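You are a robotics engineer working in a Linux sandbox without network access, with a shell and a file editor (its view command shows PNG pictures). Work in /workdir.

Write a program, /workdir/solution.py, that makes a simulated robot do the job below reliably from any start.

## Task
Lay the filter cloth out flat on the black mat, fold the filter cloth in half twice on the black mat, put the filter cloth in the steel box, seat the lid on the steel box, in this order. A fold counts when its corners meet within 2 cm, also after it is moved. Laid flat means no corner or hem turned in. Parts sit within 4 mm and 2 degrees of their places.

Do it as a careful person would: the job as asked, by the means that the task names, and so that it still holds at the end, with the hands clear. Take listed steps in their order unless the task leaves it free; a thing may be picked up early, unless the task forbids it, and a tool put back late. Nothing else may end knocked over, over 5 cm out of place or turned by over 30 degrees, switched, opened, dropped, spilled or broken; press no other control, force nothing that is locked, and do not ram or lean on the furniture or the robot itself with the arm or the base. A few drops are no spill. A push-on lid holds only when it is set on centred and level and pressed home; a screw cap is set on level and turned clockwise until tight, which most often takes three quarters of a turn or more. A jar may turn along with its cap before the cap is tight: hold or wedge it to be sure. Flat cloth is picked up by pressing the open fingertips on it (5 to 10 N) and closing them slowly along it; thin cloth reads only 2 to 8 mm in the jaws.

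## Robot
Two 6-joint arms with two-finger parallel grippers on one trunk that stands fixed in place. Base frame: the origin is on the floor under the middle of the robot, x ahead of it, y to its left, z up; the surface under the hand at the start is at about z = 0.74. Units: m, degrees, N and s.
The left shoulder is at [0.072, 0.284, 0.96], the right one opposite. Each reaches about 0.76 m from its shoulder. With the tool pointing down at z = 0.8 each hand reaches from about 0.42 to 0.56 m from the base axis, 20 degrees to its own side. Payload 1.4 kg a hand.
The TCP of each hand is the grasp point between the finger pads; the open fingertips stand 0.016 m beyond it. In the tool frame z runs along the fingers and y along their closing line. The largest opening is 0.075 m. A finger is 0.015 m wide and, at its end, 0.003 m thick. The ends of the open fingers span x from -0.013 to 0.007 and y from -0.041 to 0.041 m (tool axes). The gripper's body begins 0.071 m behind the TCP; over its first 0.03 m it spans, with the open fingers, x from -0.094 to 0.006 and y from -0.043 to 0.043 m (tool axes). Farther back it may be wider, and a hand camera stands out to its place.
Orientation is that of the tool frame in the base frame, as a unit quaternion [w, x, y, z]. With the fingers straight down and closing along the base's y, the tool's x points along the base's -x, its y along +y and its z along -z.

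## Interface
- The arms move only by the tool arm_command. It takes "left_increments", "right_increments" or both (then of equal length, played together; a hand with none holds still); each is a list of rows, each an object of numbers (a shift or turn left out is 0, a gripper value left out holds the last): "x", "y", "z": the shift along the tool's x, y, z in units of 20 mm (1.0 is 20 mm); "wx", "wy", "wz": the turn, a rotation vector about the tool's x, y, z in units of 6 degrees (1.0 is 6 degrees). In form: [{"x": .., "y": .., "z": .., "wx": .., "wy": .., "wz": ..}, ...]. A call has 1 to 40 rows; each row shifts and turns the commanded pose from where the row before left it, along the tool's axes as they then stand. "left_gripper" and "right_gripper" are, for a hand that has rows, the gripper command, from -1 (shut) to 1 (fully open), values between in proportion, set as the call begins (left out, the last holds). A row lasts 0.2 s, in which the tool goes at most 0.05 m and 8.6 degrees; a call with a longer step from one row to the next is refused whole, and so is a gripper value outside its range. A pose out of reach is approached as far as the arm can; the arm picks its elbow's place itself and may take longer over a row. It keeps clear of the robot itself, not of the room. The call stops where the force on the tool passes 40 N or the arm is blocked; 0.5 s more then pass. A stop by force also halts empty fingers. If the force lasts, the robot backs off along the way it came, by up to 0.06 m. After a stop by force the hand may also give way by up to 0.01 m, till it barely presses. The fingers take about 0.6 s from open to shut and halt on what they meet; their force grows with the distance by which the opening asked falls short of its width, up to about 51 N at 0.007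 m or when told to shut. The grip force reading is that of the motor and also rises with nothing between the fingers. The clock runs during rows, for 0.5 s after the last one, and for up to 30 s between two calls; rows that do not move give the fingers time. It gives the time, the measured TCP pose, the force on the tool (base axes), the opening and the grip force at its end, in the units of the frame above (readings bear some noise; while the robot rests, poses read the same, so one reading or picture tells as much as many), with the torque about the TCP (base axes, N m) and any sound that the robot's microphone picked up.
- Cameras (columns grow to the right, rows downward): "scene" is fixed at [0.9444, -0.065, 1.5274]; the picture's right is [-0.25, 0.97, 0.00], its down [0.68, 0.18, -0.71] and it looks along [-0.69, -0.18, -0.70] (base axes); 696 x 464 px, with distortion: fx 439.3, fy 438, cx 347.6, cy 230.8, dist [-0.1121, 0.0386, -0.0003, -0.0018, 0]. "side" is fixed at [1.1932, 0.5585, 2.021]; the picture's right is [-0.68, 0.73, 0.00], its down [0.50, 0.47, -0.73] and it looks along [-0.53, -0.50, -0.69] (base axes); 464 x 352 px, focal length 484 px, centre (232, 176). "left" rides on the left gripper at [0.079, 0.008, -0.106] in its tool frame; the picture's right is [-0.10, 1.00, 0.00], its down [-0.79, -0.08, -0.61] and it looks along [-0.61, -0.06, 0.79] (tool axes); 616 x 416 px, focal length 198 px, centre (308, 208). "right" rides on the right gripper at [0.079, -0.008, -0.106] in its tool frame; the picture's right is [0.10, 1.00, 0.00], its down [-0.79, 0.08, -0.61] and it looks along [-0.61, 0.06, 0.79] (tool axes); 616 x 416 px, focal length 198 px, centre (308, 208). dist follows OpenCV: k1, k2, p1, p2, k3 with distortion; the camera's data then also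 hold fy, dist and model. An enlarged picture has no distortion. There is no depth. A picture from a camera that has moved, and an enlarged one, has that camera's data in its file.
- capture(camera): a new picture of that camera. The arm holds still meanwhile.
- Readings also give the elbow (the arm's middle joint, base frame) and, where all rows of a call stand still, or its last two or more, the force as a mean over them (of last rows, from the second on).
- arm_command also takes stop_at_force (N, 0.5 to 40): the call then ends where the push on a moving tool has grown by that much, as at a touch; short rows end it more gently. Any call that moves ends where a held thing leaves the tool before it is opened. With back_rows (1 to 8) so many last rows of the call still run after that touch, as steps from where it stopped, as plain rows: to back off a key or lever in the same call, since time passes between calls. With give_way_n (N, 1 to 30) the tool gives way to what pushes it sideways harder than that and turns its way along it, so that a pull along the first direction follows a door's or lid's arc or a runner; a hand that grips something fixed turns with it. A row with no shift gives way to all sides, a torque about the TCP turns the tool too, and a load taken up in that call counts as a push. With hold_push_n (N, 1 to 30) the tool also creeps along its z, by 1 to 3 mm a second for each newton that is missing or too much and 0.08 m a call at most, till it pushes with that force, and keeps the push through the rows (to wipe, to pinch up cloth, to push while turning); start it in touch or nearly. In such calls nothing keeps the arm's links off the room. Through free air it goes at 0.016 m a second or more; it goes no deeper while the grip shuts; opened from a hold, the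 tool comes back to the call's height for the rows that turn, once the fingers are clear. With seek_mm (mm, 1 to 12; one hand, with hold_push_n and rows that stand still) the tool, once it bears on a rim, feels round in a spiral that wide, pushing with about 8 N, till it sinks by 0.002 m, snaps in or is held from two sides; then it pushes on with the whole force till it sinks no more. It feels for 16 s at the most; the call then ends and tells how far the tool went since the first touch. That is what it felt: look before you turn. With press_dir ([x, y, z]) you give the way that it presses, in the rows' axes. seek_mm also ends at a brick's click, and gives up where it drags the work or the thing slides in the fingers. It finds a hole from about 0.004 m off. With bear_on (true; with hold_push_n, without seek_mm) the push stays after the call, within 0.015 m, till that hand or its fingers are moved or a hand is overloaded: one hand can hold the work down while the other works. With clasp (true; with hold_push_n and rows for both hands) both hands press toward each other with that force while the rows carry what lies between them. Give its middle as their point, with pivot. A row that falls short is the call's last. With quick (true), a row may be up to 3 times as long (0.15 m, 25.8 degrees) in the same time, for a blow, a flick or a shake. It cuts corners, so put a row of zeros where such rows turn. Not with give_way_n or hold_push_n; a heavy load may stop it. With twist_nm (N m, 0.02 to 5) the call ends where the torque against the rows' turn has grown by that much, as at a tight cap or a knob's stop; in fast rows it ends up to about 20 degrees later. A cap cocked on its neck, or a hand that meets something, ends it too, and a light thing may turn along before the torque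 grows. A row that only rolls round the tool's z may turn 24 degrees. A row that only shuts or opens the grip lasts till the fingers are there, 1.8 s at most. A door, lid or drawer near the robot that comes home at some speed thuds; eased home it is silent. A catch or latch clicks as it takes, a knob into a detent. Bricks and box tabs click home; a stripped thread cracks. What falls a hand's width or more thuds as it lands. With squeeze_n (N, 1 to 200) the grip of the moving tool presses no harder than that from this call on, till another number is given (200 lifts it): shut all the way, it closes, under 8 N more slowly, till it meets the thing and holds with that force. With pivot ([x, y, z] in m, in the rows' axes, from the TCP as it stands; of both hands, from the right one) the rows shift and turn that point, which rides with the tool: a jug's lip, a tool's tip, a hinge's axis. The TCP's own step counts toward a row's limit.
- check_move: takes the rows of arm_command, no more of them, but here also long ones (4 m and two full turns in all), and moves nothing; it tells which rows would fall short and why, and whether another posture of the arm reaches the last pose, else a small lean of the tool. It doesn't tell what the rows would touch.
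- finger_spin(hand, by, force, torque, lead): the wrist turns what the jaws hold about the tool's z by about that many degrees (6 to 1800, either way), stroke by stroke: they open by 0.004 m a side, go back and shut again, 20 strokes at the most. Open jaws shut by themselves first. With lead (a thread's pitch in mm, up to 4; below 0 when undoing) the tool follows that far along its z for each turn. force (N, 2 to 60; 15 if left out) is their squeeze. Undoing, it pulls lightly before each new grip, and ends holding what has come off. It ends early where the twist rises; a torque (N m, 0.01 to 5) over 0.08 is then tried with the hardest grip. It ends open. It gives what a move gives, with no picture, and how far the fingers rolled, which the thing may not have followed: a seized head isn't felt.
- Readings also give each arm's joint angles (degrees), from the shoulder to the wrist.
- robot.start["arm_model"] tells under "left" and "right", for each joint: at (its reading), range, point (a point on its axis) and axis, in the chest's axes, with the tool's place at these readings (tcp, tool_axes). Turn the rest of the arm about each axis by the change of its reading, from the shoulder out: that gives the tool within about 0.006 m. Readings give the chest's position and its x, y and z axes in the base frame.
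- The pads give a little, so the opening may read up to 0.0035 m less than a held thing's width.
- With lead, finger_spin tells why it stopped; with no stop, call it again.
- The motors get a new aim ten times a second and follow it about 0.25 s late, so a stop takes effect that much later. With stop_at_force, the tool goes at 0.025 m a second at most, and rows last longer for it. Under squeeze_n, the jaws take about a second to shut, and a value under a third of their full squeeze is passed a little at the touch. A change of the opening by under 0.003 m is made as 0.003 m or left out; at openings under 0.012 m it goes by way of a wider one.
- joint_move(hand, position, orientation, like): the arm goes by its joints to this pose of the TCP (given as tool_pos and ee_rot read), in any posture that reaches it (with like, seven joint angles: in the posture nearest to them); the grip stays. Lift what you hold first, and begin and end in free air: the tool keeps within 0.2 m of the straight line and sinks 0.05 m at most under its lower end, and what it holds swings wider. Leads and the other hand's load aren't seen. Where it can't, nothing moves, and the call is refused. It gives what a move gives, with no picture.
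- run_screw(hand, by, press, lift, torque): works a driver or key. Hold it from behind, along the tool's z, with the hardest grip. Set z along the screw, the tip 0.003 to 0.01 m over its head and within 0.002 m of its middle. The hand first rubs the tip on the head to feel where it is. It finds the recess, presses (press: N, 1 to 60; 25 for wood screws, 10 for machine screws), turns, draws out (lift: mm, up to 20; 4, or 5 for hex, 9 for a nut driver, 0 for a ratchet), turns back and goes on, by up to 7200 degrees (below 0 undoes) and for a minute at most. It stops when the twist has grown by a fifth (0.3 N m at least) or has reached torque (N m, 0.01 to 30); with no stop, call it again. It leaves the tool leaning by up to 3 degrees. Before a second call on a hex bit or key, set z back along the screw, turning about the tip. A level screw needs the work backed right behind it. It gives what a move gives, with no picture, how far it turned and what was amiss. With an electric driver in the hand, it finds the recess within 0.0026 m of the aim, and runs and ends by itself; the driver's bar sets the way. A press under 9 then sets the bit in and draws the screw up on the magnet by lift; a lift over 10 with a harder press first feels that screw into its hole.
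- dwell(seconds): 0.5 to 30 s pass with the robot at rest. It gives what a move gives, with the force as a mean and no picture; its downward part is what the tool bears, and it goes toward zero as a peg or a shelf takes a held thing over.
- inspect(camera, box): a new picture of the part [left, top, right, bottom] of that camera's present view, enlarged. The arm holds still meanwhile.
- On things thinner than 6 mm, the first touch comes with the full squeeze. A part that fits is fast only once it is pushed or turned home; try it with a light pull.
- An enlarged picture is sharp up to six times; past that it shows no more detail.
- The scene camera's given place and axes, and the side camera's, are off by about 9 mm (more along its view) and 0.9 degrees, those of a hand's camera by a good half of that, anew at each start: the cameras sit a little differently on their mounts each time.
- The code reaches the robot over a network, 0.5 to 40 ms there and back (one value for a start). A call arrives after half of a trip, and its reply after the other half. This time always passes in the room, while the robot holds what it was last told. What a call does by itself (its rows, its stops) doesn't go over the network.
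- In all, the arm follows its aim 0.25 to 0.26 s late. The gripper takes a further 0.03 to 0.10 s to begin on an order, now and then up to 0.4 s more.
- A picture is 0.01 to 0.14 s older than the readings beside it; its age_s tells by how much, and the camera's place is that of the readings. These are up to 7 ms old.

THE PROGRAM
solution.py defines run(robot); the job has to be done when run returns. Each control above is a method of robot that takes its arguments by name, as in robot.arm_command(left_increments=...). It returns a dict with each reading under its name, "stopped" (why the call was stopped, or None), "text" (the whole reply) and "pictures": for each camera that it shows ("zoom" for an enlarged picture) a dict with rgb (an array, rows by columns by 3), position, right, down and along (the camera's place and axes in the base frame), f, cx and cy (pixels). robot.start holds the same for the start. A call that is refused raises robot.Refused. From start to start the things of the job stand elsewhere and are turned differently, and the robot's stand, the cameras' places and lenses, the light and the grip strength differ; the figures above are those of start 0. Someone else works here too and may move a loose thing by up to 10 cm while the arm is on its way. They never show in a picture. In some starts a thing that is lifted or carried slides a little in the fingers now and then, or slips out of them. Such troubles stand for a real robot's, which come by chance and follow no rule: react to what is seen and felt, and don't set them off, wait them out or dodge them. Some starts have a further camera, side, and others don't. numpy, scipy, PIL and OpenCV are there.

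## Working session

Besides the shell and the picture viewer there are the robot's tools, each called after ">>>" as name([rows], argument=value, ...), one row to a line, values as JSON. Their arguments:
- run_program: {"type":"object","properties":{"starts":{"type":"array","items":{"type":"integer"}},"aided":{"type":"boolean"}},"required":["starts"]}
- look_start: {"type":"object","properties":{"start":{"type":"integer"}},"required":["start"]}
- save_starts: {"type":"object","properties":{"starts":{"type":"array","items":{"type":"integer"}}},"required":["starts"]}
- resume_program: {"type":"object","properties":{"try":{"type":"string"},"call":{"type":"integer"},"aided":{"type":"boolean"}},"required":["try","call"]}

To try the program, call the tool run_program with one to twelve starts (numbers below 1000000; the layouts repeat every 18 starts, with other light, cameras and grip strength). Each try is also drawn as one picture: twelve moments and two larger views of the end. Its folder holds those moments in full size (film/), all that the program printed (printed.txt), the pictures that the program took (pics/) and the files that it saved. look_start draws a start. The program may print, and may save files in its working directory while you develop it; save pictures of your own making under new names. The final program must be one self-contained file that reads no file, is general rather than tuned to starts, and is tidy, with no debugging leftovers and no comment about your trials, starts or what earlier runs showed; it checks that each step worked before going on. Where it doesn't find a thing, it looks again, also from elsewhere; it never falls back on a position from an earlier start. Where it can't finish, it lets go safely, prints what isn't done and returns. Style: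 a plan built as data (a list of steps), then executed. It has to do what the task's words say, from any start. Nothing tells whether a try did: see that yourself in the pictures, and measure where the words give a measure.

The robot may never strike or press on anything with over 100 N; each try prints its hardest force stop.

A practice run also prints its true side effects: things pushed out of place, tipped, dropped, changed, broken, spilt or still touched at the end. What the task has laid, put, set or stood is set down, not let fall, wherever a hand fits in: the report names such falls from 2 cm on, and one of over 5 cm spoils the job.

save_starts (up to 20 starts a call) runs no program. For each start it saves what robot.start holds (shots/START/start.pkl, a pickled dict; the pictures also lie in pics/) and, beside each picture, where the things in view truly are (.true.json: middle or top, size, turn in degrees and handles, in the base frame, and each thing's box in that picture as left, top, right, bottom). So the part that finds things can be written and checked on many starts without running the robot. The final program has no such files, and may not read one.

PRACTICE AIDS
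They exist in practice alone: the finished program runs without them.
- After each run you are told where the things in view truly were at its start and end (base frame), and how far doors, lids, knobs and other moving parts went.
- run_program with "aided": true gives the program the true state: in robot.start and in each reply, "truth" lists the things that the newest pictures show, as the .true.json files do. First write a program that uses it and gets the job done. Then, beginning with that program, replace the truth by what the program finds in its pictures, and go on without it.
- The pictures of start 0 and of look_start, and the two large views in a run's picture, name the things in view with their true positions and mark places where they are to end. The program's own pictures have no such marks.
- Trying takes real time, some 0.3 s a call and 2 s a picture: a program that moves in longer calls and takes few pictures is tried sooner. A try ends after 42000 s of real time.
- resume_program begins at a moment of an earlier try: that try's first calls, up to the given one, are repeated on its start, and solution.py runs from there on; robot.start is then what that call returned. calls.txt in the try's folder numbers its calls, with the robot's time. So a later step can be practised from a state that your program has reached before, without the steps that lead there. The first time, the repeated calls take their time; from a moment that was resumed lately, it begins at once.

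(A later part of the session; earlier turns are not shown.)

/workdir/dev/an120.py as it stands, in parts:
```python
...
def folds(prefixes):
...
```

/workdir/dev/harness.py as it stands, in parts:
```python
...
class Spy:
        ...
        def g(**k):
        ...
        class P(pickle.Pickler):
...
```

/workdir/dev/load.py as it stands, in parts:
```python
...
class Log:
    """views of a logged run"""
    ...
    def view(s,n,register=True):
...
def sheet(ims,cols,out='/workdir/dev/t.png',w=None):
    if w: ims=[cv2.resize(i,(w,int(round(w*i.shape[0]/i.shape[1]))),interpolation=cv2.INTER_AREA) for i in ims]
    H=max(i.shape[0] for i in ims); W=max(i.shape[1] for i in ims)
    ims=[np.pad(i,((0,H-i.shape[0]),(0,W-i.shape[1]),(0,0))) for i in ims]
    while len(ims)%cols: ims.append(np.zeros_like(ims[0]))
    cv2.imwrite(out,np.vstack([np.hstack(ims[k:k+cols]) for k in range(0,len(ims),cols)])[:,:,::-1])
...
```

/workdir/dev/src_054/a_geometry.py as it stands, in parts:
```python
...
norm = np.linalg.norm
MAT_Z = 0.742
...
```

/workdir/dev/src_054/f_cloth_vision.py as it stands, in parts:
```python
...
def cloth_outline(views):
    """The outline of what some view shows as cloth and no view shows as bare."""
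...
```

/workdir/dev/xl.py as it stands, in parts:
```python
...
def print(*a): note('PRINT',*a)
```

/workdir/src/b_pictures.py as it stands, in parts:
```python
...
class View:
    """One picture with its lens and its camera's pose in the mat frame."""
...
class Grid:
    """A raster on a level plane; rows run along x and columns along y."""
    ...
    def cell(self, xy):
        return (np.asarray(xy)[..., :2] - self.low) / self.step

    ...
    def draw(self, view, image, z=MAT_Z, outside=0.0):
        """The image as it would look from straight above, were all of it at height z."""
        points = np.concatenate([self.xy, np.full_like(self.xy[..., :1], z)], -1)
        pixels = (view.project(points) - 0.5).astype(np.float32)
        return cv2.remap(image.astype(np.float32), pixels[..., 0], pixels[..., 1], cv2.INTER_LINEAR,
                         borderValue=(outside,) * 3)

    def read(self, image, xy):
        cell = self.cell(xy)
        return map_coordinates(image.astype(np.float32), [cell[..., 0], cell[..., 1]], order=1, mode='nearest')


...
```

```bash
cd /workdir; cat dev/x36.py dev/x35.py; cat dev/harness.py | head -220
```

```text
def stage_left(s,off):
    n=SPY[0].n; C=corners_now(); t=s.hand.tip-[0,0,MAT_Z]; k=np.argsort(norm(C-t,axis=1))[:s.layers]
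    missed=bool((C[k][:,2]<.025).any()); note('   LEFT',f'pic{n} share {off:.2f} missed {missed} tool',(C[k]-t)@s.hand.pose()[1],'z',C[k][:,2])
def stage_tip(job,corner,missing):
    n=SPY[0].n; C=corners_now(); k=norm(C[:,:2]-corner.xy,axis=1).argmin(); d=(C[k,:2]-corner.xy)@corner.inward
    note('   TIP',n-3,4,corner.xy,corner.inward,'own',int(k),f'in {d*1e3:.1f} z {C[k,2]*1e3:.1f} blunt {corner.blunt*1e3:.1f}',np.array(missing))
    LAST['C']=C
LAST={}
def stage_limpness(job):
    C=LAST['C']; return .001 if (-C[:,0]+C[:,1]).argmax()%2 else -.001
def stage_drag():
    d=(.008,.014)[int(SPY[0].t*1000)%2]; note('   DRAG',d); return d
def stage_snap(tag,hand):
    snap(SPY[0].rig,tag.replace(' ','_'),hand.tip*[1,1,0]+[0,0,MAT_Z],.2)
def stage_stroke(s):
    SPY[0].rig.glance(s.hand); C=corners_now(); note('  snap prestroke',f'pic{SPY[0].n}',C,'at',s.xy,f'tilt {np.degrees(s.tilt):.0f}')
def stage_tow(part,grip):
    if part: snap(SPY[0].rig,f'tow{part}',at(grip.hand.tip[:2]+.11*grip.hand.pose()[1][:2,0],.03),.16)
plain_boxed=boxed; SEEN=[0]
def trial_boxed(job):
    ok=plain_boxed(job)
    if ok and not SEEN[0]:
        SEEN[0]=1; job.rig.zoom(job.views[1],[at(job.box.middle)],.11); job.rig.fixed_views([at(job.box.middle)],.11)
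    return ok
def experiment(spy,rig,resumed):
    global TIME_LIMIT
    TIME_LIMIT=680; learn_arms(rig)
    note('LEFT UNDONE',[s.name for s in execute(Job(rig),[s._replace(check=trial_boxed) if s.check is plain_boxed else s for s in PLAN])])

plain_survey=start_survey
def start_survey(robot):
    if int(robot.start['pictures']['scene']['rgb'].sum())%6==0: robot.start['pictures'].pop('side',None); open('notes.txt','a').write('NO SIDE CAMERA\n')
    return plain_survey(robot)
def stage_left(s,off):
    n=SPY[0].n; C=corners_now(); t=s.hand.tip-[0,0,MAT_Z]; k=np.argsort(norm(C-t,axis=1))[:s.layers]
    missed=bool((C[k][:,2]<.025).any()); note('   LEFT',f'pic{n} share {off:.2f} missed {missed} tool',(C[k]-t)@s.hand.pose()[1],'z',C[k][:,2])
def stage_tip(job,corner,missing):
    n=SPY[0].n; C=corners_now(); k=norm(C[:,:2]-corner.xy,axis=1).argmin(); d=(C[k,:2]-corner.xy)@corner.inward
    note('   TIP',n-3,4,corner.xy,corner.inward,'own',int(k),f'in {d*1e3:.1f} z {C[k,2]*1e3:.1f} blunt {corner.blunt*1e3:.1f}',np.array(missing))
    LAST['C']=C
LAST={}
def stage_limpness(job):
    C=LAST['C']; return .001 if (-C[:,0]+C[:,1]).argmax()%2 else -.001
def stage_drag():
    d=(.008,.014)[int(SPY[0].t*1000)%2]; note('   DRAG',d); return d
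def stage_snap(tag,hand):
    snap(SPY[0].rig,tag.replace(' ','_'),hand.tip*[1,1,0]+[0,0,MAT_Z],.2)
def stage_stroke(s):
    SPY[0].rig.glance(s.hand); C=corners_now(); note('  snap prestroke',f'pic{SPY[0].n}',C,'at',s.xy,f'tilt {np.degrees(s.tilt):.0f}')
def stage_tow(part,grip):
    if part: snap(SPY[0].rig,f'tow{part}',at(grip.hand.tip[:2]+.11*grip.hand.pose()[1][:2,0],.03),.16)
plain_boxed=boxed; SEEN=[0]
def trial_boxed(job):
    ok=plain_boxed(job)
    if ok and not SEEN[0]:
        SEEN[0]=1; job.rig.zoom(job.views[1],[at(job.box.middle)],.11); job.rig.fixed_views([at(job.box.middle)],.11)
    return ok
def experiment(spy,rig,resumed):
    global TIME_LIMIT
    TIME_LIMIT=720; learn_arms(rig)
    note('LEFT UNDONE',[s.name for s in execute(Job(rig),[s._replace(check=trial_boxed) if s.check is plain_boxed else s for s in PLAN])])


# ================= dev harness
import pickle, time, base64, zlib, builtins
np.set_printoptions(precision=3, suppress=True, linewidth=200)
def pack(sv):
    d = dict(sv.__dict__); d['fixed'] = {k: {**v, 'rgb': v['rgb'].shape} for k, v in d['fixed'].items()}
    return pickle.dumps(d)
def unpack(b):
    sv = Survey.__new__(Survey); sv.__dict__.update(pickle.loads(b))
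    sv.fixed = {k: {**v, 'rgb': np.zeros(v['rgb'], np.uint8)} for k, v in sv.fixed.items()}
    return sv
class Spy:
    def __init__(s, robot, n=0):
        s.robot, s.start, s.Refused, s.n, s.log, s.rig, s.extra, s.truth, s.t = robot, robot.start, robot.Refused, n, [], None, None, robot.start.get('truth'), 0
        s.states = {}
    def __getattr__(s, name):
        f = getattr(s.robot, name)
        def g(**k):
            if s.rig is not None:
                s.states[s.n] = dict(survey=pack(s.rig.survey), hands=[dict(aim=s.aims[i], goal=h.goal, load=s.loads[i], opening=h.opening) for i, h in enumerate(s.rig.hands)])
            r = f(**k); s.n += 1; s.t = r.get('time_s', s.t)
            if s.rig is not None: s.aims = [h.aim.copy() for h in s.rig.hands]; s.loads = [h.load.copy() for h in s.rig.hands]
            if r.get('truth'): s.truth = r['truth']
            s.log.append(dict(n=s.n, name=name, args=k, reply=dict(r), x=None if s.rig is None else s.rig.survey.x.copy(), aims=getattr(s, 'aims', None)))
            if name == 'arm_command':
                odd = [l for l in r['text'].split('\n') if not l.startswith(('left_', 'right_', 'chest', 'time_s', 'truth', 'stops so far')) and 'joints allow' not in l]
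                if odd: note('!!', ' '.join(odd)[:130])
            return r
        return g
    def attach(s, rig):
        s.rig = rig; s.aims = [h.aim.copy() for h in rig.hands]; s.loads = [h.load.copy() for h in rig.hands]
    def thing(s, name):
        return next((t for t in s.truth if t['name'] == name), None)
    def save(s):
        if s.rig is not None:
            s.states[s.n] = dict(survey=pack(s.rig.survey), hands=[dict(aim=h.aim, goal=h.goal, load=h.load, opening=h.opening) for h in s.rig.hands])
        for e in s.log:
            for p in e['reply'].get('pictures', {}).values():
                if not isinstance(p['rgb'], bytes): p['rgb'] = cv2.imencode('.jpg', p['rgb'][:, :, ::-1], [cv2.IMWRITE_JPEG_QUALITY, 91, cv2.IMWRITE_JPEG_SAMPLING_FACTOR, cv2.IMWRITE_JPEG_SAMPLING_FACTOR_444])[1].tobytes()
        class P(pickle.Pickler):
            def reducer_override(p, o):
                t = o if isinstance(o, type) else type(o)
                return (str, (repr(o),)) if '<locals>' in t.__qualname__ else NotImplemented
        with open('log.pkl', 'wb') as f: P(f).dump(dict(log=s.log, states=s.states, start=s.start, extra=dict(mat=s.mat, more=s.extra)))
def dev_rig(robot):
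    if RESUME is None:
        spy = Spy(robot); survey = start_survey(spy); rig = Rig(spy, survey); spy.attach(rig)
        spy.mat = spy.thing('black mat') if spy.truth else None
        return spy, rig, False
    R = pickle.loads(zlib.decompress(base64.b64decode(RESUME)))
    def off(r): return abs(r[2]['time_s'] - robot.start.get('time_s', r[2]['time_s'])) + norm(np.subtract(r[2]['right_tool_pos'], robot.start.get('right_tool_pos', r[2]['right_tool_pos'])))
    n, st, start = min(R, key=off)
    spy = Spy(robot, n); survey = unpack(st['survey'])
    spy.start = {**start, **{k: v for k, v in robot.start.items()}, 'truth': start['truth']}; spy.mat = start.get('mat'); spy.truth = start['truth']
    rig = Rig(spy, survey)
    for h, d in zip(rig.hands, st['hands']): h.__dict__.update(d)
    spy.attach(rig)
    return spy, rig, True
def to_mat(spy, p):
    m = spy.mat; p = np.array(p, float)
    return (p - [m['top'][0], m['top'][1], 0]) @ about_z(rad(m['yaw'] + 90))
SPY = []
def note(*a):
    with open('notes.txt', 'a') as f: builtins.print(f'[{SPY[0].n} {SPY[0].t:.0f}s]' if SPY else '', *[(x * 1e3).round().astype(int).tolist() if isinstance(x, np.ndarray) else f'{x:.3f}' if isinstance(x, float) else x for x in a], file=f)
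def say(spy, *a): note(*a)
def stage(tag, scoops=None, margin=None):
    spy = SPY[0]; rig = spy.rig; n0 = spy.n
    if scoops:
        if margin: rig.fixed_views([s.hand.tip for s in scoops], margin)
        elif spy.truth: [spy.inspect(camera=s.hand.name,box=[238,140,378,234]) for s in scoops]
    T = next((t for e in spy.log[::-1][:(spy.n - n0 if scoops else 7)] for t in e['reply'].get('truth') or [] if t['name'] == 'filter cloth'), None)
    if T is None: return note('==', tag, *[f'w{s.hand.width * 1e4:.0f}' for s in scoops or []])
    C = to_mat(spy, T['own_corners'])
    if not scoops: return note('==', tag, 'open', T['lies_open'], 'top', T['top_z'], C - [0, 0, MAT_Z], 'D', np.sort([norm(C[i] - C[j]) for i in range(4) for j in range(i)]))
    if margin:
        a, b = [s.hand.tip for s in scoops]; u = unit(np.r_[(a - b)[:2], 0]); F = np.array([np.cross(u, UP), u, UP]).T; m = (a + b) / 2
        L = (C - [m[0], m[1], MAT_Z]) @ F
        return note('  ', tag, 'tips z', np.array([a[2], b[2]]) - MAT_Z, 'span', norm(a - b), 'w', [round(s.hand.width * 1e4) for s in scoops], 'corners(fwd,left,z)', L[np.lexsort((L[:, 0], L[:, 1] < 0))], 'D', np.sort([norm(C[i] - C[j]) for i in range(4) for j in range(i)]))
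    out = []
    for s in scoops:
        t, A = s.hand.pose(); k = np.argsort(norm(C - t, axis=1))[:s.layers]
        out += [f'{s.hand.name[0]} w{s.hand.width * 1e4:.0f} z{(t[2] - MAT_Z) * 1e3:.0f} pinch {(s.pinch - s.xy) @ s.inward * 1e3:.0f} tool', (C[k] - t) @ A]
    note('  ', tag, *out)
def run(robot):
    spy, rig, resumed = dev_rig(robot); SPY[:] = [spy]
    try: experiment(spy, rig, resumed)
    except Exception:
        import traceback; note(traceback.format_exc())
    spy.save()
```

```bash
cd /workdir; cat dev/an120.py dev/an121.py; python3 dev/an120.py 04 05 | tail -90 | cut -c1-200
```

```text
# compact: per fold F1 pair errors, F2 and BOX positions (ahead, toward hem side) relative to NB..; stats
import sys,re,glob,numpy as np
np.set_printoptions(linewidth=220,precision=1,suppress=True)
def spread(P): return max(np.linalg.norm((a-b)[:2]) for a in P for b in P),max(np.linalg.norm(a-b) for a in P for b in P)
def folds(prefixes):
    R=[]
    for run in sorted(r.split('/')[-1] for p in prefixes for r in glob.glob(f'/workdir/runs/{p}*')):
        tag='';order=None;F=None;rec=None
        try: L=open(f'/workdir/runs/{run}/notes.txt')
        except OSError: continue
        for l in L:
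            if '####' in l: tag=l.split('#### ')[1].strip(); continue
            m=re.search(r' limp .* hem (-?1)',l)
            if m and F is not None:
                side=int(m[1]); near=F[:,0]<F[:,0].mean(); bottom=(F[:,1]-F[:,1].mean())*side<0
                try: order=[int(np.flatnonzero((near==a)&(bottom==b))[0]) for a,b in((1,1),(1,0),(0,0),(0,1))]
                except IndexError: order=None; continue
                rec=dict(run=run,hem=side,flat=F[order],par='SW'[order[0]%2]); R.append(rec)
            m=re.search(r'== area.*?(\[\[.*?\]\])',l)
            if not m: continue
            F=np.array(eval(m[1]),float)
            if order is None: continue
            key='F2' if tag.startswith('fold the cloth in half again') else 'F1' if tag.startswith('fold') else 'BOX' if tag.startswith('put') else None
            if key: rec[key]=F[order]; rec[key+'n']=l.split(']')[0][1:]
    return R
if __name__=='__main__':
    verbose='-v' in sys.argv; R=folds([a for a in sys.argv[1:] if a[0]!='-']); T=[];B=[]
    for r in R:
        s=np.array([1,r['hem'],1])
        line=f"{r['run']:13} hem{r['hem']:+d} {r['par']}"
        if 'F1' in r: C=r['F1']*s; line+=f" F1 {(C[1]-C[0])[:2].astype(int)} {(C[2]-C[3])[:2].astype(int)}"
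        if 'F2' in r and spread(r['F2'])[0]<60:
            P=r['F2']*s; Q=P-P.mean(0); T.append(np.c_[Q[:,:2],P[:,2]]); line+=f" F2 x{Q[:,0].round().astype(int)} y{Q[:,1].round().astype(int)} z{P[:,2].astype(int)} %.0f/%.0f"%spread(P)
            if 'BOX' in r:
                a=np.radians(-90 if r['hem']>0 else 180); M=np.array([[np.cos(a),-np.sin(a),0],[np.sin(a),np.cos(a),0],[0,0,1]])
                P=(r['BOX']@M)*s; Q2=P-P.mean(0); line+=f" BOX x{Q2[:,0].round().astype(int)} y{Q2[:,1].round().astype(int)} z{P[:,2].astype(int)} %.0f/%.0f"%spread(P)
                if spread(P)[0]<45: B.append(Q2-Q)
        if verbose: print(re.sub(r'\[ +','[',re.sub(' +',' ',line)))
    T=np.array(T); print(len(T),'F2 mean x',T[:,:,0].mean(0),'y',T[:,:,1].mean(0),'z',T[:,:,2].mean(0)); print('   sd x',T[:,:,0].std(0),'y',T[:,:,1].std(0),'z',T[:,:,2].std(0))
    for nm,d in(('flap',T[:,2:].mean(1)-T[:,:2].mean(1)),('NT-NB',T[:,1]-T[:,0]),('FT-FB',T[:,2]-T[:,3])): print('  ',nm,'mean',d.mean(0),'sd',d.std(0))
    S=np.array([spread(P) for P in T]); print('   xy',np.percentile(S[:,0],[50,80,90]),(S[:,0]<=20).mean().round(2),'D',np.percentile(S[:,1],[50,80,90]),(S[:,1]<=20).mean().round(2))
    U=T.copy(); U[:,2:,:2]-=(T[:,2:].mean(1)-T[:,:2].mean(1)).mean(0)[:2]; S=np.array([spread(P) for P in U]); print('   unbiased xy',np.percentile(S[:,0],[50,80,90]),(S[:,0]<=20).mean().round(2),'D',np.percentile(S[:,1],[50,80,90]),(S[:,1]<=20).mean().round(2))
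    U=T.copy(); U[:,2:,:2]-=(T[:,2:].mean(1)-T[:,:2].mean(1))[:,None,:2]; S=np.array([spread(P) for P in U]); print('   ideal flap xy',np.percentile(S[:,0],[50,80,90]),(S[:,0]<=20).mean().round(2),'D',np.percentile(S[:,1],[50,80,90]),(S[:,1]<=20).mean().round(2))
    if B and '-b' in sys.argv: B=np.array(B); print(len(B),'tow change x',B[:,:,0].mean(0),'y',B[:,:,1].mean(0),'sd',B[:,:,0].std(0),B[:,:,1].std(0))
import sys,re,glob,numpy as np
sys.path.insert(0,'dev'); from an120 import *
np.set_printoptions(linewidth=220,precision=1,suppress=True)
def f2s(prefixes):
  out=[]
  for r in folds(prefixes):
    if 'F2' not in r or 'F1' not in r or spread(r['F2'])[0]>60: continue
    L=open(f"runs/{r['run']}/notes.txt").read().split('\n'); a=int(r['F1n'].split()[0]); b=int(r['F2n'].split()[0])
    L=[l for l in L if re.match(r'\[\d+ ',l) and a<=int(l[1:].split()[0])<=b]
    g=[re.search(r'fold plan \S+ (\[.*?\]) (\[.*?\])',l) for l in L]; g=[m for m in g if m]
    e=[re.search(r'snap end pic(\d+) (\[\[.*?\]\]).*tips (\[.*?\]) (\[.*?\]) w (\[.*?\])',l) for l in L]; e=[m for m in e if m]
    if not g or not e: continue
    k=0 if r['hem']>0 else 1; s=np.array([1,r['hem'],1])
    F1raw=[np.array(eval(re.search(r'(\[\[.*?\]\])',l)[1]),float) for l in L if '== area' in l][0]
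    order=[int(np.linalg.norm(F1raw-c,axis=1).argmin()) for c in r['F1']]
    r.update(goal=np.array(eval(g[-1][1+k]),float)*s[:2],goal2=np.array(eval(g[-1][2-k]),float)*s[:2],tip=np.array(eval(e[-1][3+k]),float)*s,tip2=np.array(eval(e[-1][4-k]),float)*s,held=np.array(eval(e[-1][2]),float)[order]*s,w=eval(e[-1][5])[k],pic=int(e[-1][1]),s=s,L=L)
    out.append(r)
  return out
if __name__=='__main__':
  E=[]
  for r in f2s(sys.argv[1:]):
    B0=(r['F1']*r['s'])[:2,:2].mean(0); P=r['F2']*r['s']; H=r['held']
    e=[r['goal']-B0,r['tip'][:2]-r['goal'],H[2:,:2].mean(0)-r['tip'][:2],(P-H)[2:,:2].mean(0),B0-H[:2,:2].mean(0),(H-P)[:2,:2].mean(0)]
    E.append(np.r_[np.ravel(e),np.sum(e,0),r['hem'],r['w'],r['tip'][2]])
  E=np.array(E)
  names='goal-B0 tip-goal held-tip release B0-Bheld Bheld-Bend total'.split()
  for hem in(0,1,-1):
    X=E if not hem else E[E[:,14]==hem]; print('hem',hem,len(X))
    for i,n in enumerate(names): print(f'  {n:11} mean',X[:,2*i:2*i+2].mean(0),'sd',X[:,2*i:2*i+2].std(0),'corr',np.array([np.corrcoef(X[:,2*i+j],X[:,12+j])[0,1] for j in(0,1)])*10)
    x=X[:,4:6]+X[:,6:8]; print('  final-tip',x.mean(0),x.std(0)); x=X[:,2:4]+X[:,4:6]+X[:,6:8]; print('  final-goal',x.mean(0),x.std(0))
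54 F2 mean x [-1.1  0.7 -1.3  1.7] y [-1.4  3.5 -1.2 -1. ] z [ 2.6  4.9 10.8 11.6]
   sd x [4.4 4.4 5.5 3.6] y [4.2 3.8 4.6 3.8] z [2.3 3.1 5.5 4.3]
   flap mean [ 0.4 -2.1  7.5] sd [7.6 6.5 3.4]
   NT-NB mean [1.8 4.9 2.3] sd [4.5 4.7 3.2]
   FT-FB mean [-3.1 -0.2 -0.8] sd [5.1 5.4 6. ]
   xy [13.9 17.6 21.8] 0.83 D [17.9 21.3 22.7] 0.69
   unbiased xy [13.  18.8 22.2] 0.85 D [17.6 21.  23.7] 0.7
   ideal flap xy [ 8.2 12.6 14.3] 0.98 D [13.9 16.3 18.3] 0.94
```

```bash
cd /workdir; cat > dev/an142.py <<'E'
# dataset of pre/post F2 looks
exec(open('/workdir/dev/load.py').read())
import os
sys.path.insert(0,'/workdir/dev'); from an120 import folds,spread
from multiprocessing import Pool
def look(L,n):
    ns=[k for k in range(n-8,n+1) if k in L.by]; out=[]
    for k in ns[::-1]:
        if L.by[k]['name'] not in('capture','inspect'): break
        out.append(k)
    out=out[::-1]; caps={L.by[k]['args']['camera']:k for k in out if L.by[k]['name']=='capture'}; ins={L.by[k]['args']['camera']:k for k in out if L.by[k]['name']=='inspect'}
    return list(caps.values())+list(ins.values())
def pack(v):
    d=dict(v.__dict__); d.pop('logs'); d['rgb']=cv2.imencode('.png',v.rgb)[1].tobytes(); d['hidden']=np.packbits(v.hidden); return d
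def one(run):
    out=[]
    if not os.path.exists(f'/workdir/runs/{run}/log.pkl'): return out
    lines=open(f'/workdir/runs/{run}/notes.txt').read().split('\n'); L=None
    ar=[i for i,l in enumerate(lines) if '== area' in l and '[[' in l]
    for i,l in enumerate(lines):
        if 'snap end' not in l: continue
        hs=[re.search(r' limp .* hem (-?1)',x) for x in lines[:i]]; hs=[m for m in hs if m]
        pre=[k for k in ar if k<i]; post=[k for k in ar if k>i]
        if not(hs and pre and post): continue
        L=L or Log(run); rec=dict(run=run,hem=int(hs[-1][1]))
        for tag,k in(('pre',pre[-1]),('post',post[0])):
            n=int(lines[k][1:].split()[0]); rec[tag+'n']=n; rec[tag+'C']=np.array(eval(re.search(r'(\[\[.*?\]\])',lines[k])[1]),float)/1e3
            vs=[L.view(m) for m in look(L,n)]; rec[tag]=[pack(v) for v in vs if getattr(v,'registered',True)]
        out.append(rec)
    return out
if __name__=='__main__':
    runs=sorted({r['run'] for r in folds(['04','05']) if 'F2' in r})
    with Pool(8) as p: R=[r for rs in p.map(one,runs) for r in rs]
    pickle.dump(R,open('/workdir/dev/f2looks.pkl','wb')); print(len(R),[r['run'] for r in R])
E
nproc; free -g | head -2; time python3 dev/an142.py; ls -la dev/f2looks.pkl
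```

```text
2
               total        used        free      shared  buff/cache   available
Mem:               3           0           3           0           0           3
55 ['040_start145', '040_start146', '040_start148', '040_start149', '040_start151', '040_start152', '040_start154', '040_start156', '040_start157', '040_start158', '040_start161', '041_start163', '041_start164', '041_start167', '041_start169', '041_start170', '041_start172', '041_start174', '041_start175', '041_start176', '050_start182', '050_start183', '050_start184', '050_start185', '050_start186', '050_start188', '050_start189', '050_start189', '050_start191', '050_start192', '050_start195', '050_start196', '050_start196', '053_start199', '053_start200', '053_start201', '053_start202', '053_start203', '053_start205', '053_start206', '053_start207', '053_start208', '053_start209', '053_start210', '054_start211', '054_start212', '054_start213', '054_start215', '054_start217', '054_start218', '054_start219', '054_start220', '054_start221', '054_start222', '054_start222']
-rw-r--r-- 1 agent agent 149294637 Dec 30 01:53 dev/f2looks.pkl
real	0m15.889s
user	0m27.549s
sys	0m2.054s
```

```bash
cd /workdir; cat > dev/f2d.py <<'E'
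exec(open('/workdir/dev/load.py').read())
R=pickle.load(open('/workdir/dev/f2looks.pkl','rb'))
def un(d):
    v=View.__new__(View); v.__dict__.update(d); v.rgb=cv2.imdecode(np.frombuffer(v.rgb,np.uint8),1)
    v.hidden=np.unpackbits(v.hidden)[:v.rgb.shape[0]*v.rgb.shape[1]].reshape(v.rgb.shape[:2])>0
    v.logs=np.log(cv2.GaussianBlur(v.rgb.astype(np.float32),(0,0),0.8)+4); return v
for r in R:
    C=r['preC']; near=C[:,0]<C[:,0].mean(); r['near']=near; P=r['postC']
    r['flap']=P[~near,:2].mean(0)-P[near,:2].mean(0); r['xy']=max(norm((a-b)[:2]) for a in P for b in P); r['d3']=max(norm(a-b) for a in P for b in P)
E
cat > dev/an143.py <<'E'
exec(open('/workdir/dev/f2d.py').read())
ims=[]
for r in sorted(R,key=lambda r:-r['xy'])[int(sys.argv[1]):int(sys.argv[2])]:
    pre=cloth_outline([un(d) for d in r['pre']]); vs=[un(d) for d in r['post']]; post=cloth_outline(vs)
    m=post.middle; g=Grid(m-.115,m+.115,.0005); P=lambda p:tuple(int(round(k)) for k in g.cell(p)[::-1])
    for v in (vs+vs)[:4]:
        im=np.ascontiguousarray(g.draw(v,v.rgb,MAT_Z+.006).astype(np.uint8))
        cv2.polylines(im,[np.int32(np.round(g.cell(pre.points)[:,::-1]))],True,(0,255,0),1)
        for p,n in zip(r['postC'],r['near']): cv2.circle(im,P(p),4,(255,0,0) if n else (0,0,255),1)
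        cv2.putText(im,f"{r['run']} {v.camera} xy{r['xy']*1e3:.0f} flap{(r['flap']*1e3).round()}",(4,450),0,.55,(0,255,255),2); ims.append(im)
sheet(ims,4)
E
python3 dev/an143.py 0 3
```

```text
(no output)
```

View /workdir/dev/t.png

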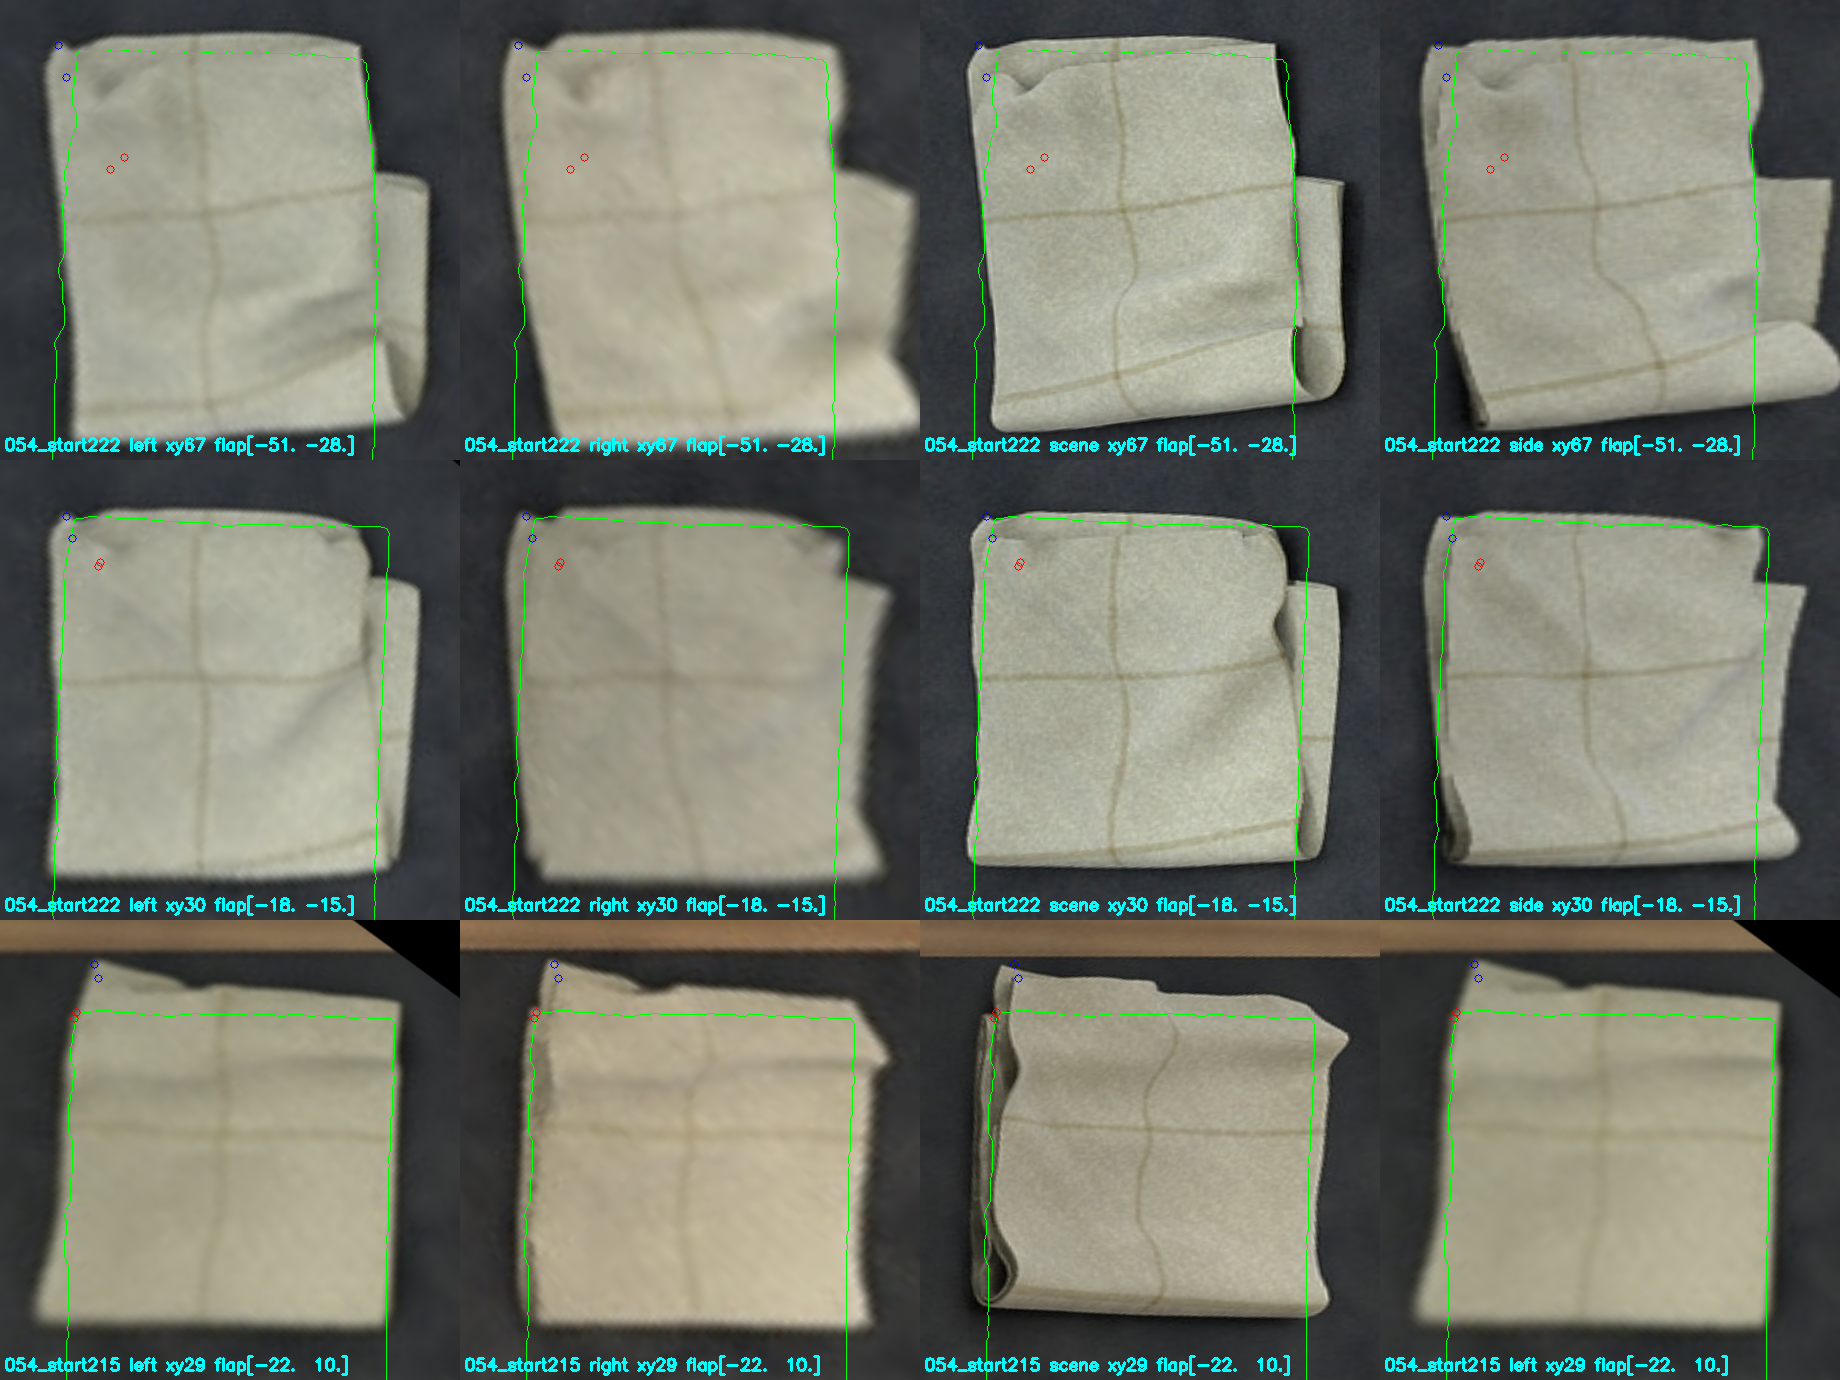

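```bash
cd /workdir; grep -n "in half again" -A24 runs/054_start222/notes.txt | cut -c1-260; echo; grep -n "in half again" -A14 runs/054_start215/notes.txt | cut -c1-260
```

```text
86:[237 263s] #### fold the cloth in half again 1
87-[237 263s] fold plan 3.022 [-101, 94] [-113, -34]
88-[245 277s]  miss [6, -7] [4, 4]
89-[248 280s]  miss [-2, -4]
90-[248 280s] press l [217. 104.] in -137 face -47 tilt 30 z-2 off -2,-4 F10 step 2.4 | press r [211. -54.] in 133 face 43 tilt 38 z2 off 4,4 F8 step 2.4 |
91-[252 284s]   swept w0 lag 8 z-0.3 w25 lag -3 z4.3
92-[256 285s]    held Scoop l sw0 op40 st2.4 ld8 sl0.85 | w0 z44 pinch 26 tool [[-34, -87, 64], [-24, -91, 75]]
93-[257 285s]    held Scoop r sw0 op40 st2.4 ld8 sl0.85 | w25 z12 pinch 37 tool [[0, -3, -13], [13, -4, -5]]
94-[265 296s]  miss [3, -6]
95-[265 296s] press l [215.  98.] in -137 face -47 tilt 32 z-2 off 3,-6 F6 step 3.4 |
96-[268 300s]   swept w22 lag 9 z-1.2
97-[271 301s]    held Scoop l sw0 op40 st3.4 ld8 sl0.85 | w22 z29 pinch 25 tool [[-39, -80, 56], [-29, -82, 67]]
98-[273 304s]    LEFT pic273 share 0.11 missed False tool [[13, -3, -5], [-1, -2, -14]] z [62, 78]
99-[280 311s]   snap end pic277 [[-95, -33, 3], [-115, -42, 26], [-104, -41, 16], [-97, -32, 1]] D [3, 15, 18, 19, 32, 32] tips [-103, 91, 16] [-113, -33, 17] w [17, 22]
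100-[281 313s] !! right hand out of reach, approached as far as the arm can: row 1 (row 1: the arm can't take that pose from this posture; short by 
101-[283 316s] anchor right True
102-[290 320s] == area 0.0288 open 0.290 top 0.762 [[-95, -33, 2], [-120, -49, 1], [-109, -46, 6], [-97, -32, 1]] D [2, 12, 19, 20, 29, 30]
103-[290 320s] shape [176, 179] fill 1.138
104-[290 320s] shape [176, 179] fill 0.569
105-[290 320s] shape [176, 179] fill 0.569
106-[290 320s] #### spread the cloth out 4
107-[295 330s]  miss [3, -5]
108-[295 330s] press l [ 52. 116.] in -135 face -45 tilt 0 z-5 off 3,-5 F6 step 1.3 |
109-[298 333s]   swept w34 lag -2 z-3.0
110-[300 334s]    held Scoop l sw0 op34 st1.3 ld0 sl0.85 | w34 z15 pinch 30 tool [[-14, -173, 30]]
--
193:[511 582s] #### fold the cloth in half again 2
194-[511 582s] fold plan 2.789 [-102, 80] [-110, -30]
195-[519 598s]  miss [1, -5] [0, 4]
196-[519 598s] press l [217. 100.] in -136 face -46 tilt 30 z-3 off 1,-5 F8 step 2.4 | press r [208. -54.] in 134 face 44 tilt 38 z2 off -0,4 F9 step 2.4 |
197-[523 602s]   swept w22 lag 4 z-1.6 w25 lag 3 z3.2
198-[527 604s]    held Scoop l sw0 op40 st2.4 ld8 sl0.85 | w22 z38 pinch 30 tool [[-42, -78, 50], [-32, -82, 61]]
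199-[528 604s]    held Scoop r sw0 op40 st2.4 ld8 sl0.85 | w25 z18 pinch 31 tool [[10, -3, -6], [-3, -3, -13]]
200-[530 607s]    LEFT pic530 share 0.00 missed False tool [[9, -2, -6], [-3, -2, -14]] z [69, 84]
201-[536 613s]   snap end pic533 [[-104, -34, 17], [-65, -21, 1], [-59, -28, 3], [-116, -34, 26]] D [9, 15, 44, 48, 58, 62] tips [-102, 80, 14] [-109, -28, 16] w [22, 25]
202-[545 621s] == area 0.0304 open 0.310 top 0.772 [[-105, -50, 3], [-65, -21, 1], [-59, -28, 4], [-121, -54, 1]] D [10, 17, 49, 51, 65, 67]
203-[545 621s] shape [177, 195] fill 1.203
204-[545 621s] shape [177, 195] fill 0.602
205-[545 621s] shape [177, 195] fill 0.602
206-[545 621s] #### spread the cloth out 8
207-[550 632s]  miss [2, 3]
208-[550 632s] press l [ 75. -29.] in 146 face -124 tilt 0 z-4 off 2,3 F9 step 1.3 |
209-[553 635s]   swept w34 lag 0 z-2.7
210-[555 636s]    held Scoop l sw0 op34 st1.3 ld0 sl0.85 | w34 z6 pinch 28 tool [[-73, -77, 12]]
211-[566 655s] == area 0.0194 open 0.230 top 0.782 [[-32, 75, 28], [42, 160, 3], [75, 223, 7], [28, 59, 14]] D [64, 71, 103, 115, 171, 184]
212-[566 655s] #### spread the cloth out 9
213-[571 665s]  miss [4, -4]
214-[574 670s]  miss [-1, -2]
215-[574 670s] press l [ 77. 224.] in -143 face -53 tilt 0 z-8 off -1,-2 F8 step 1.3 |
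216-[577 673s]   swept w17 lag 0 z-7.6
217-[579 674s]    held Scoop l sw0 op34 st1.3 ld0 sl0.85 | w17 z12 pinch 28 tool [[0, 3, -14]]
--
219:[590 693s] LEFT UNDONE ['spread the cloth out', 'lay its corners flat', 'turn the cloth the right way', 'fold the cloth in half', 'fold the cloth in half again', 'put the cloth in the box', 'seat the lid on the box']

76:[173 212s] #### fold the cloth in half again 1
77-[173 212s] fold plan 3.027 [-169, 91] [-178, -38]
78-[179 225s]  miss [3, -4] [0, 4]
79-[179 225s] press l [143. 105.] in -135 face -45 tilt 28 z2 off 3,-4 F9 step 2.4 | press r [143. -57.] in 135 face 45 tilt 38 z5 off -0,4 F9 step 2.4 |
80-[183 228s]   swept w22 lag -1 z2.8 w24 lag 3 z5.7
81-[187 230s]    held Scoop l sw0 op40 st2.4 ld8 sl0.85 | w22 z21 pinch 35 tool [[-61, -74, 53], [-69, -75, 41]]
82-[188 230s]    held Scoop r sw0 op40 st2.4 ld8 sl0.85 | w24 z17 pinch 31 tool [[6, -4, -4], [-4, -3, -14]]
83-[190 234s]    LEFT pic190 share 0.04 missed False tool [[8, -1, -7], [-2, -2, -17]] z [69, 82]
84-[196 240s]   snap end pic194 [[-177, -41, 23], [-186, -51, 1], [-182, -53, 2], [-183, -47, 33]] D [5, 13, 25, 26, 32, 32] tips [-170, 87, 21] [-178, -34, 18] w [22, 24]
85-[203 247s] == area 0.0258 open 0.260 top 0.762 [[-203, -40, 5], [-186, -51, 1], [-183, -52, 3], [-210, -42, 1]] D [4, 8, 21, 23, 26, 29]
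86-[203 247s] shape [164, 169] fill 1.020
87-[203 247s] boxed [0, 0, 0] [0, 0, 0]
88-[203 247s] shape [164, 169] fill 1.020
89-[203 247s] #### put the cloth in the box 1
90-[208 256s]  miss [6, 0]
```

```bash
cd /workdir; python3 dev/an143.py 3 7
```

```text
(no output)
```

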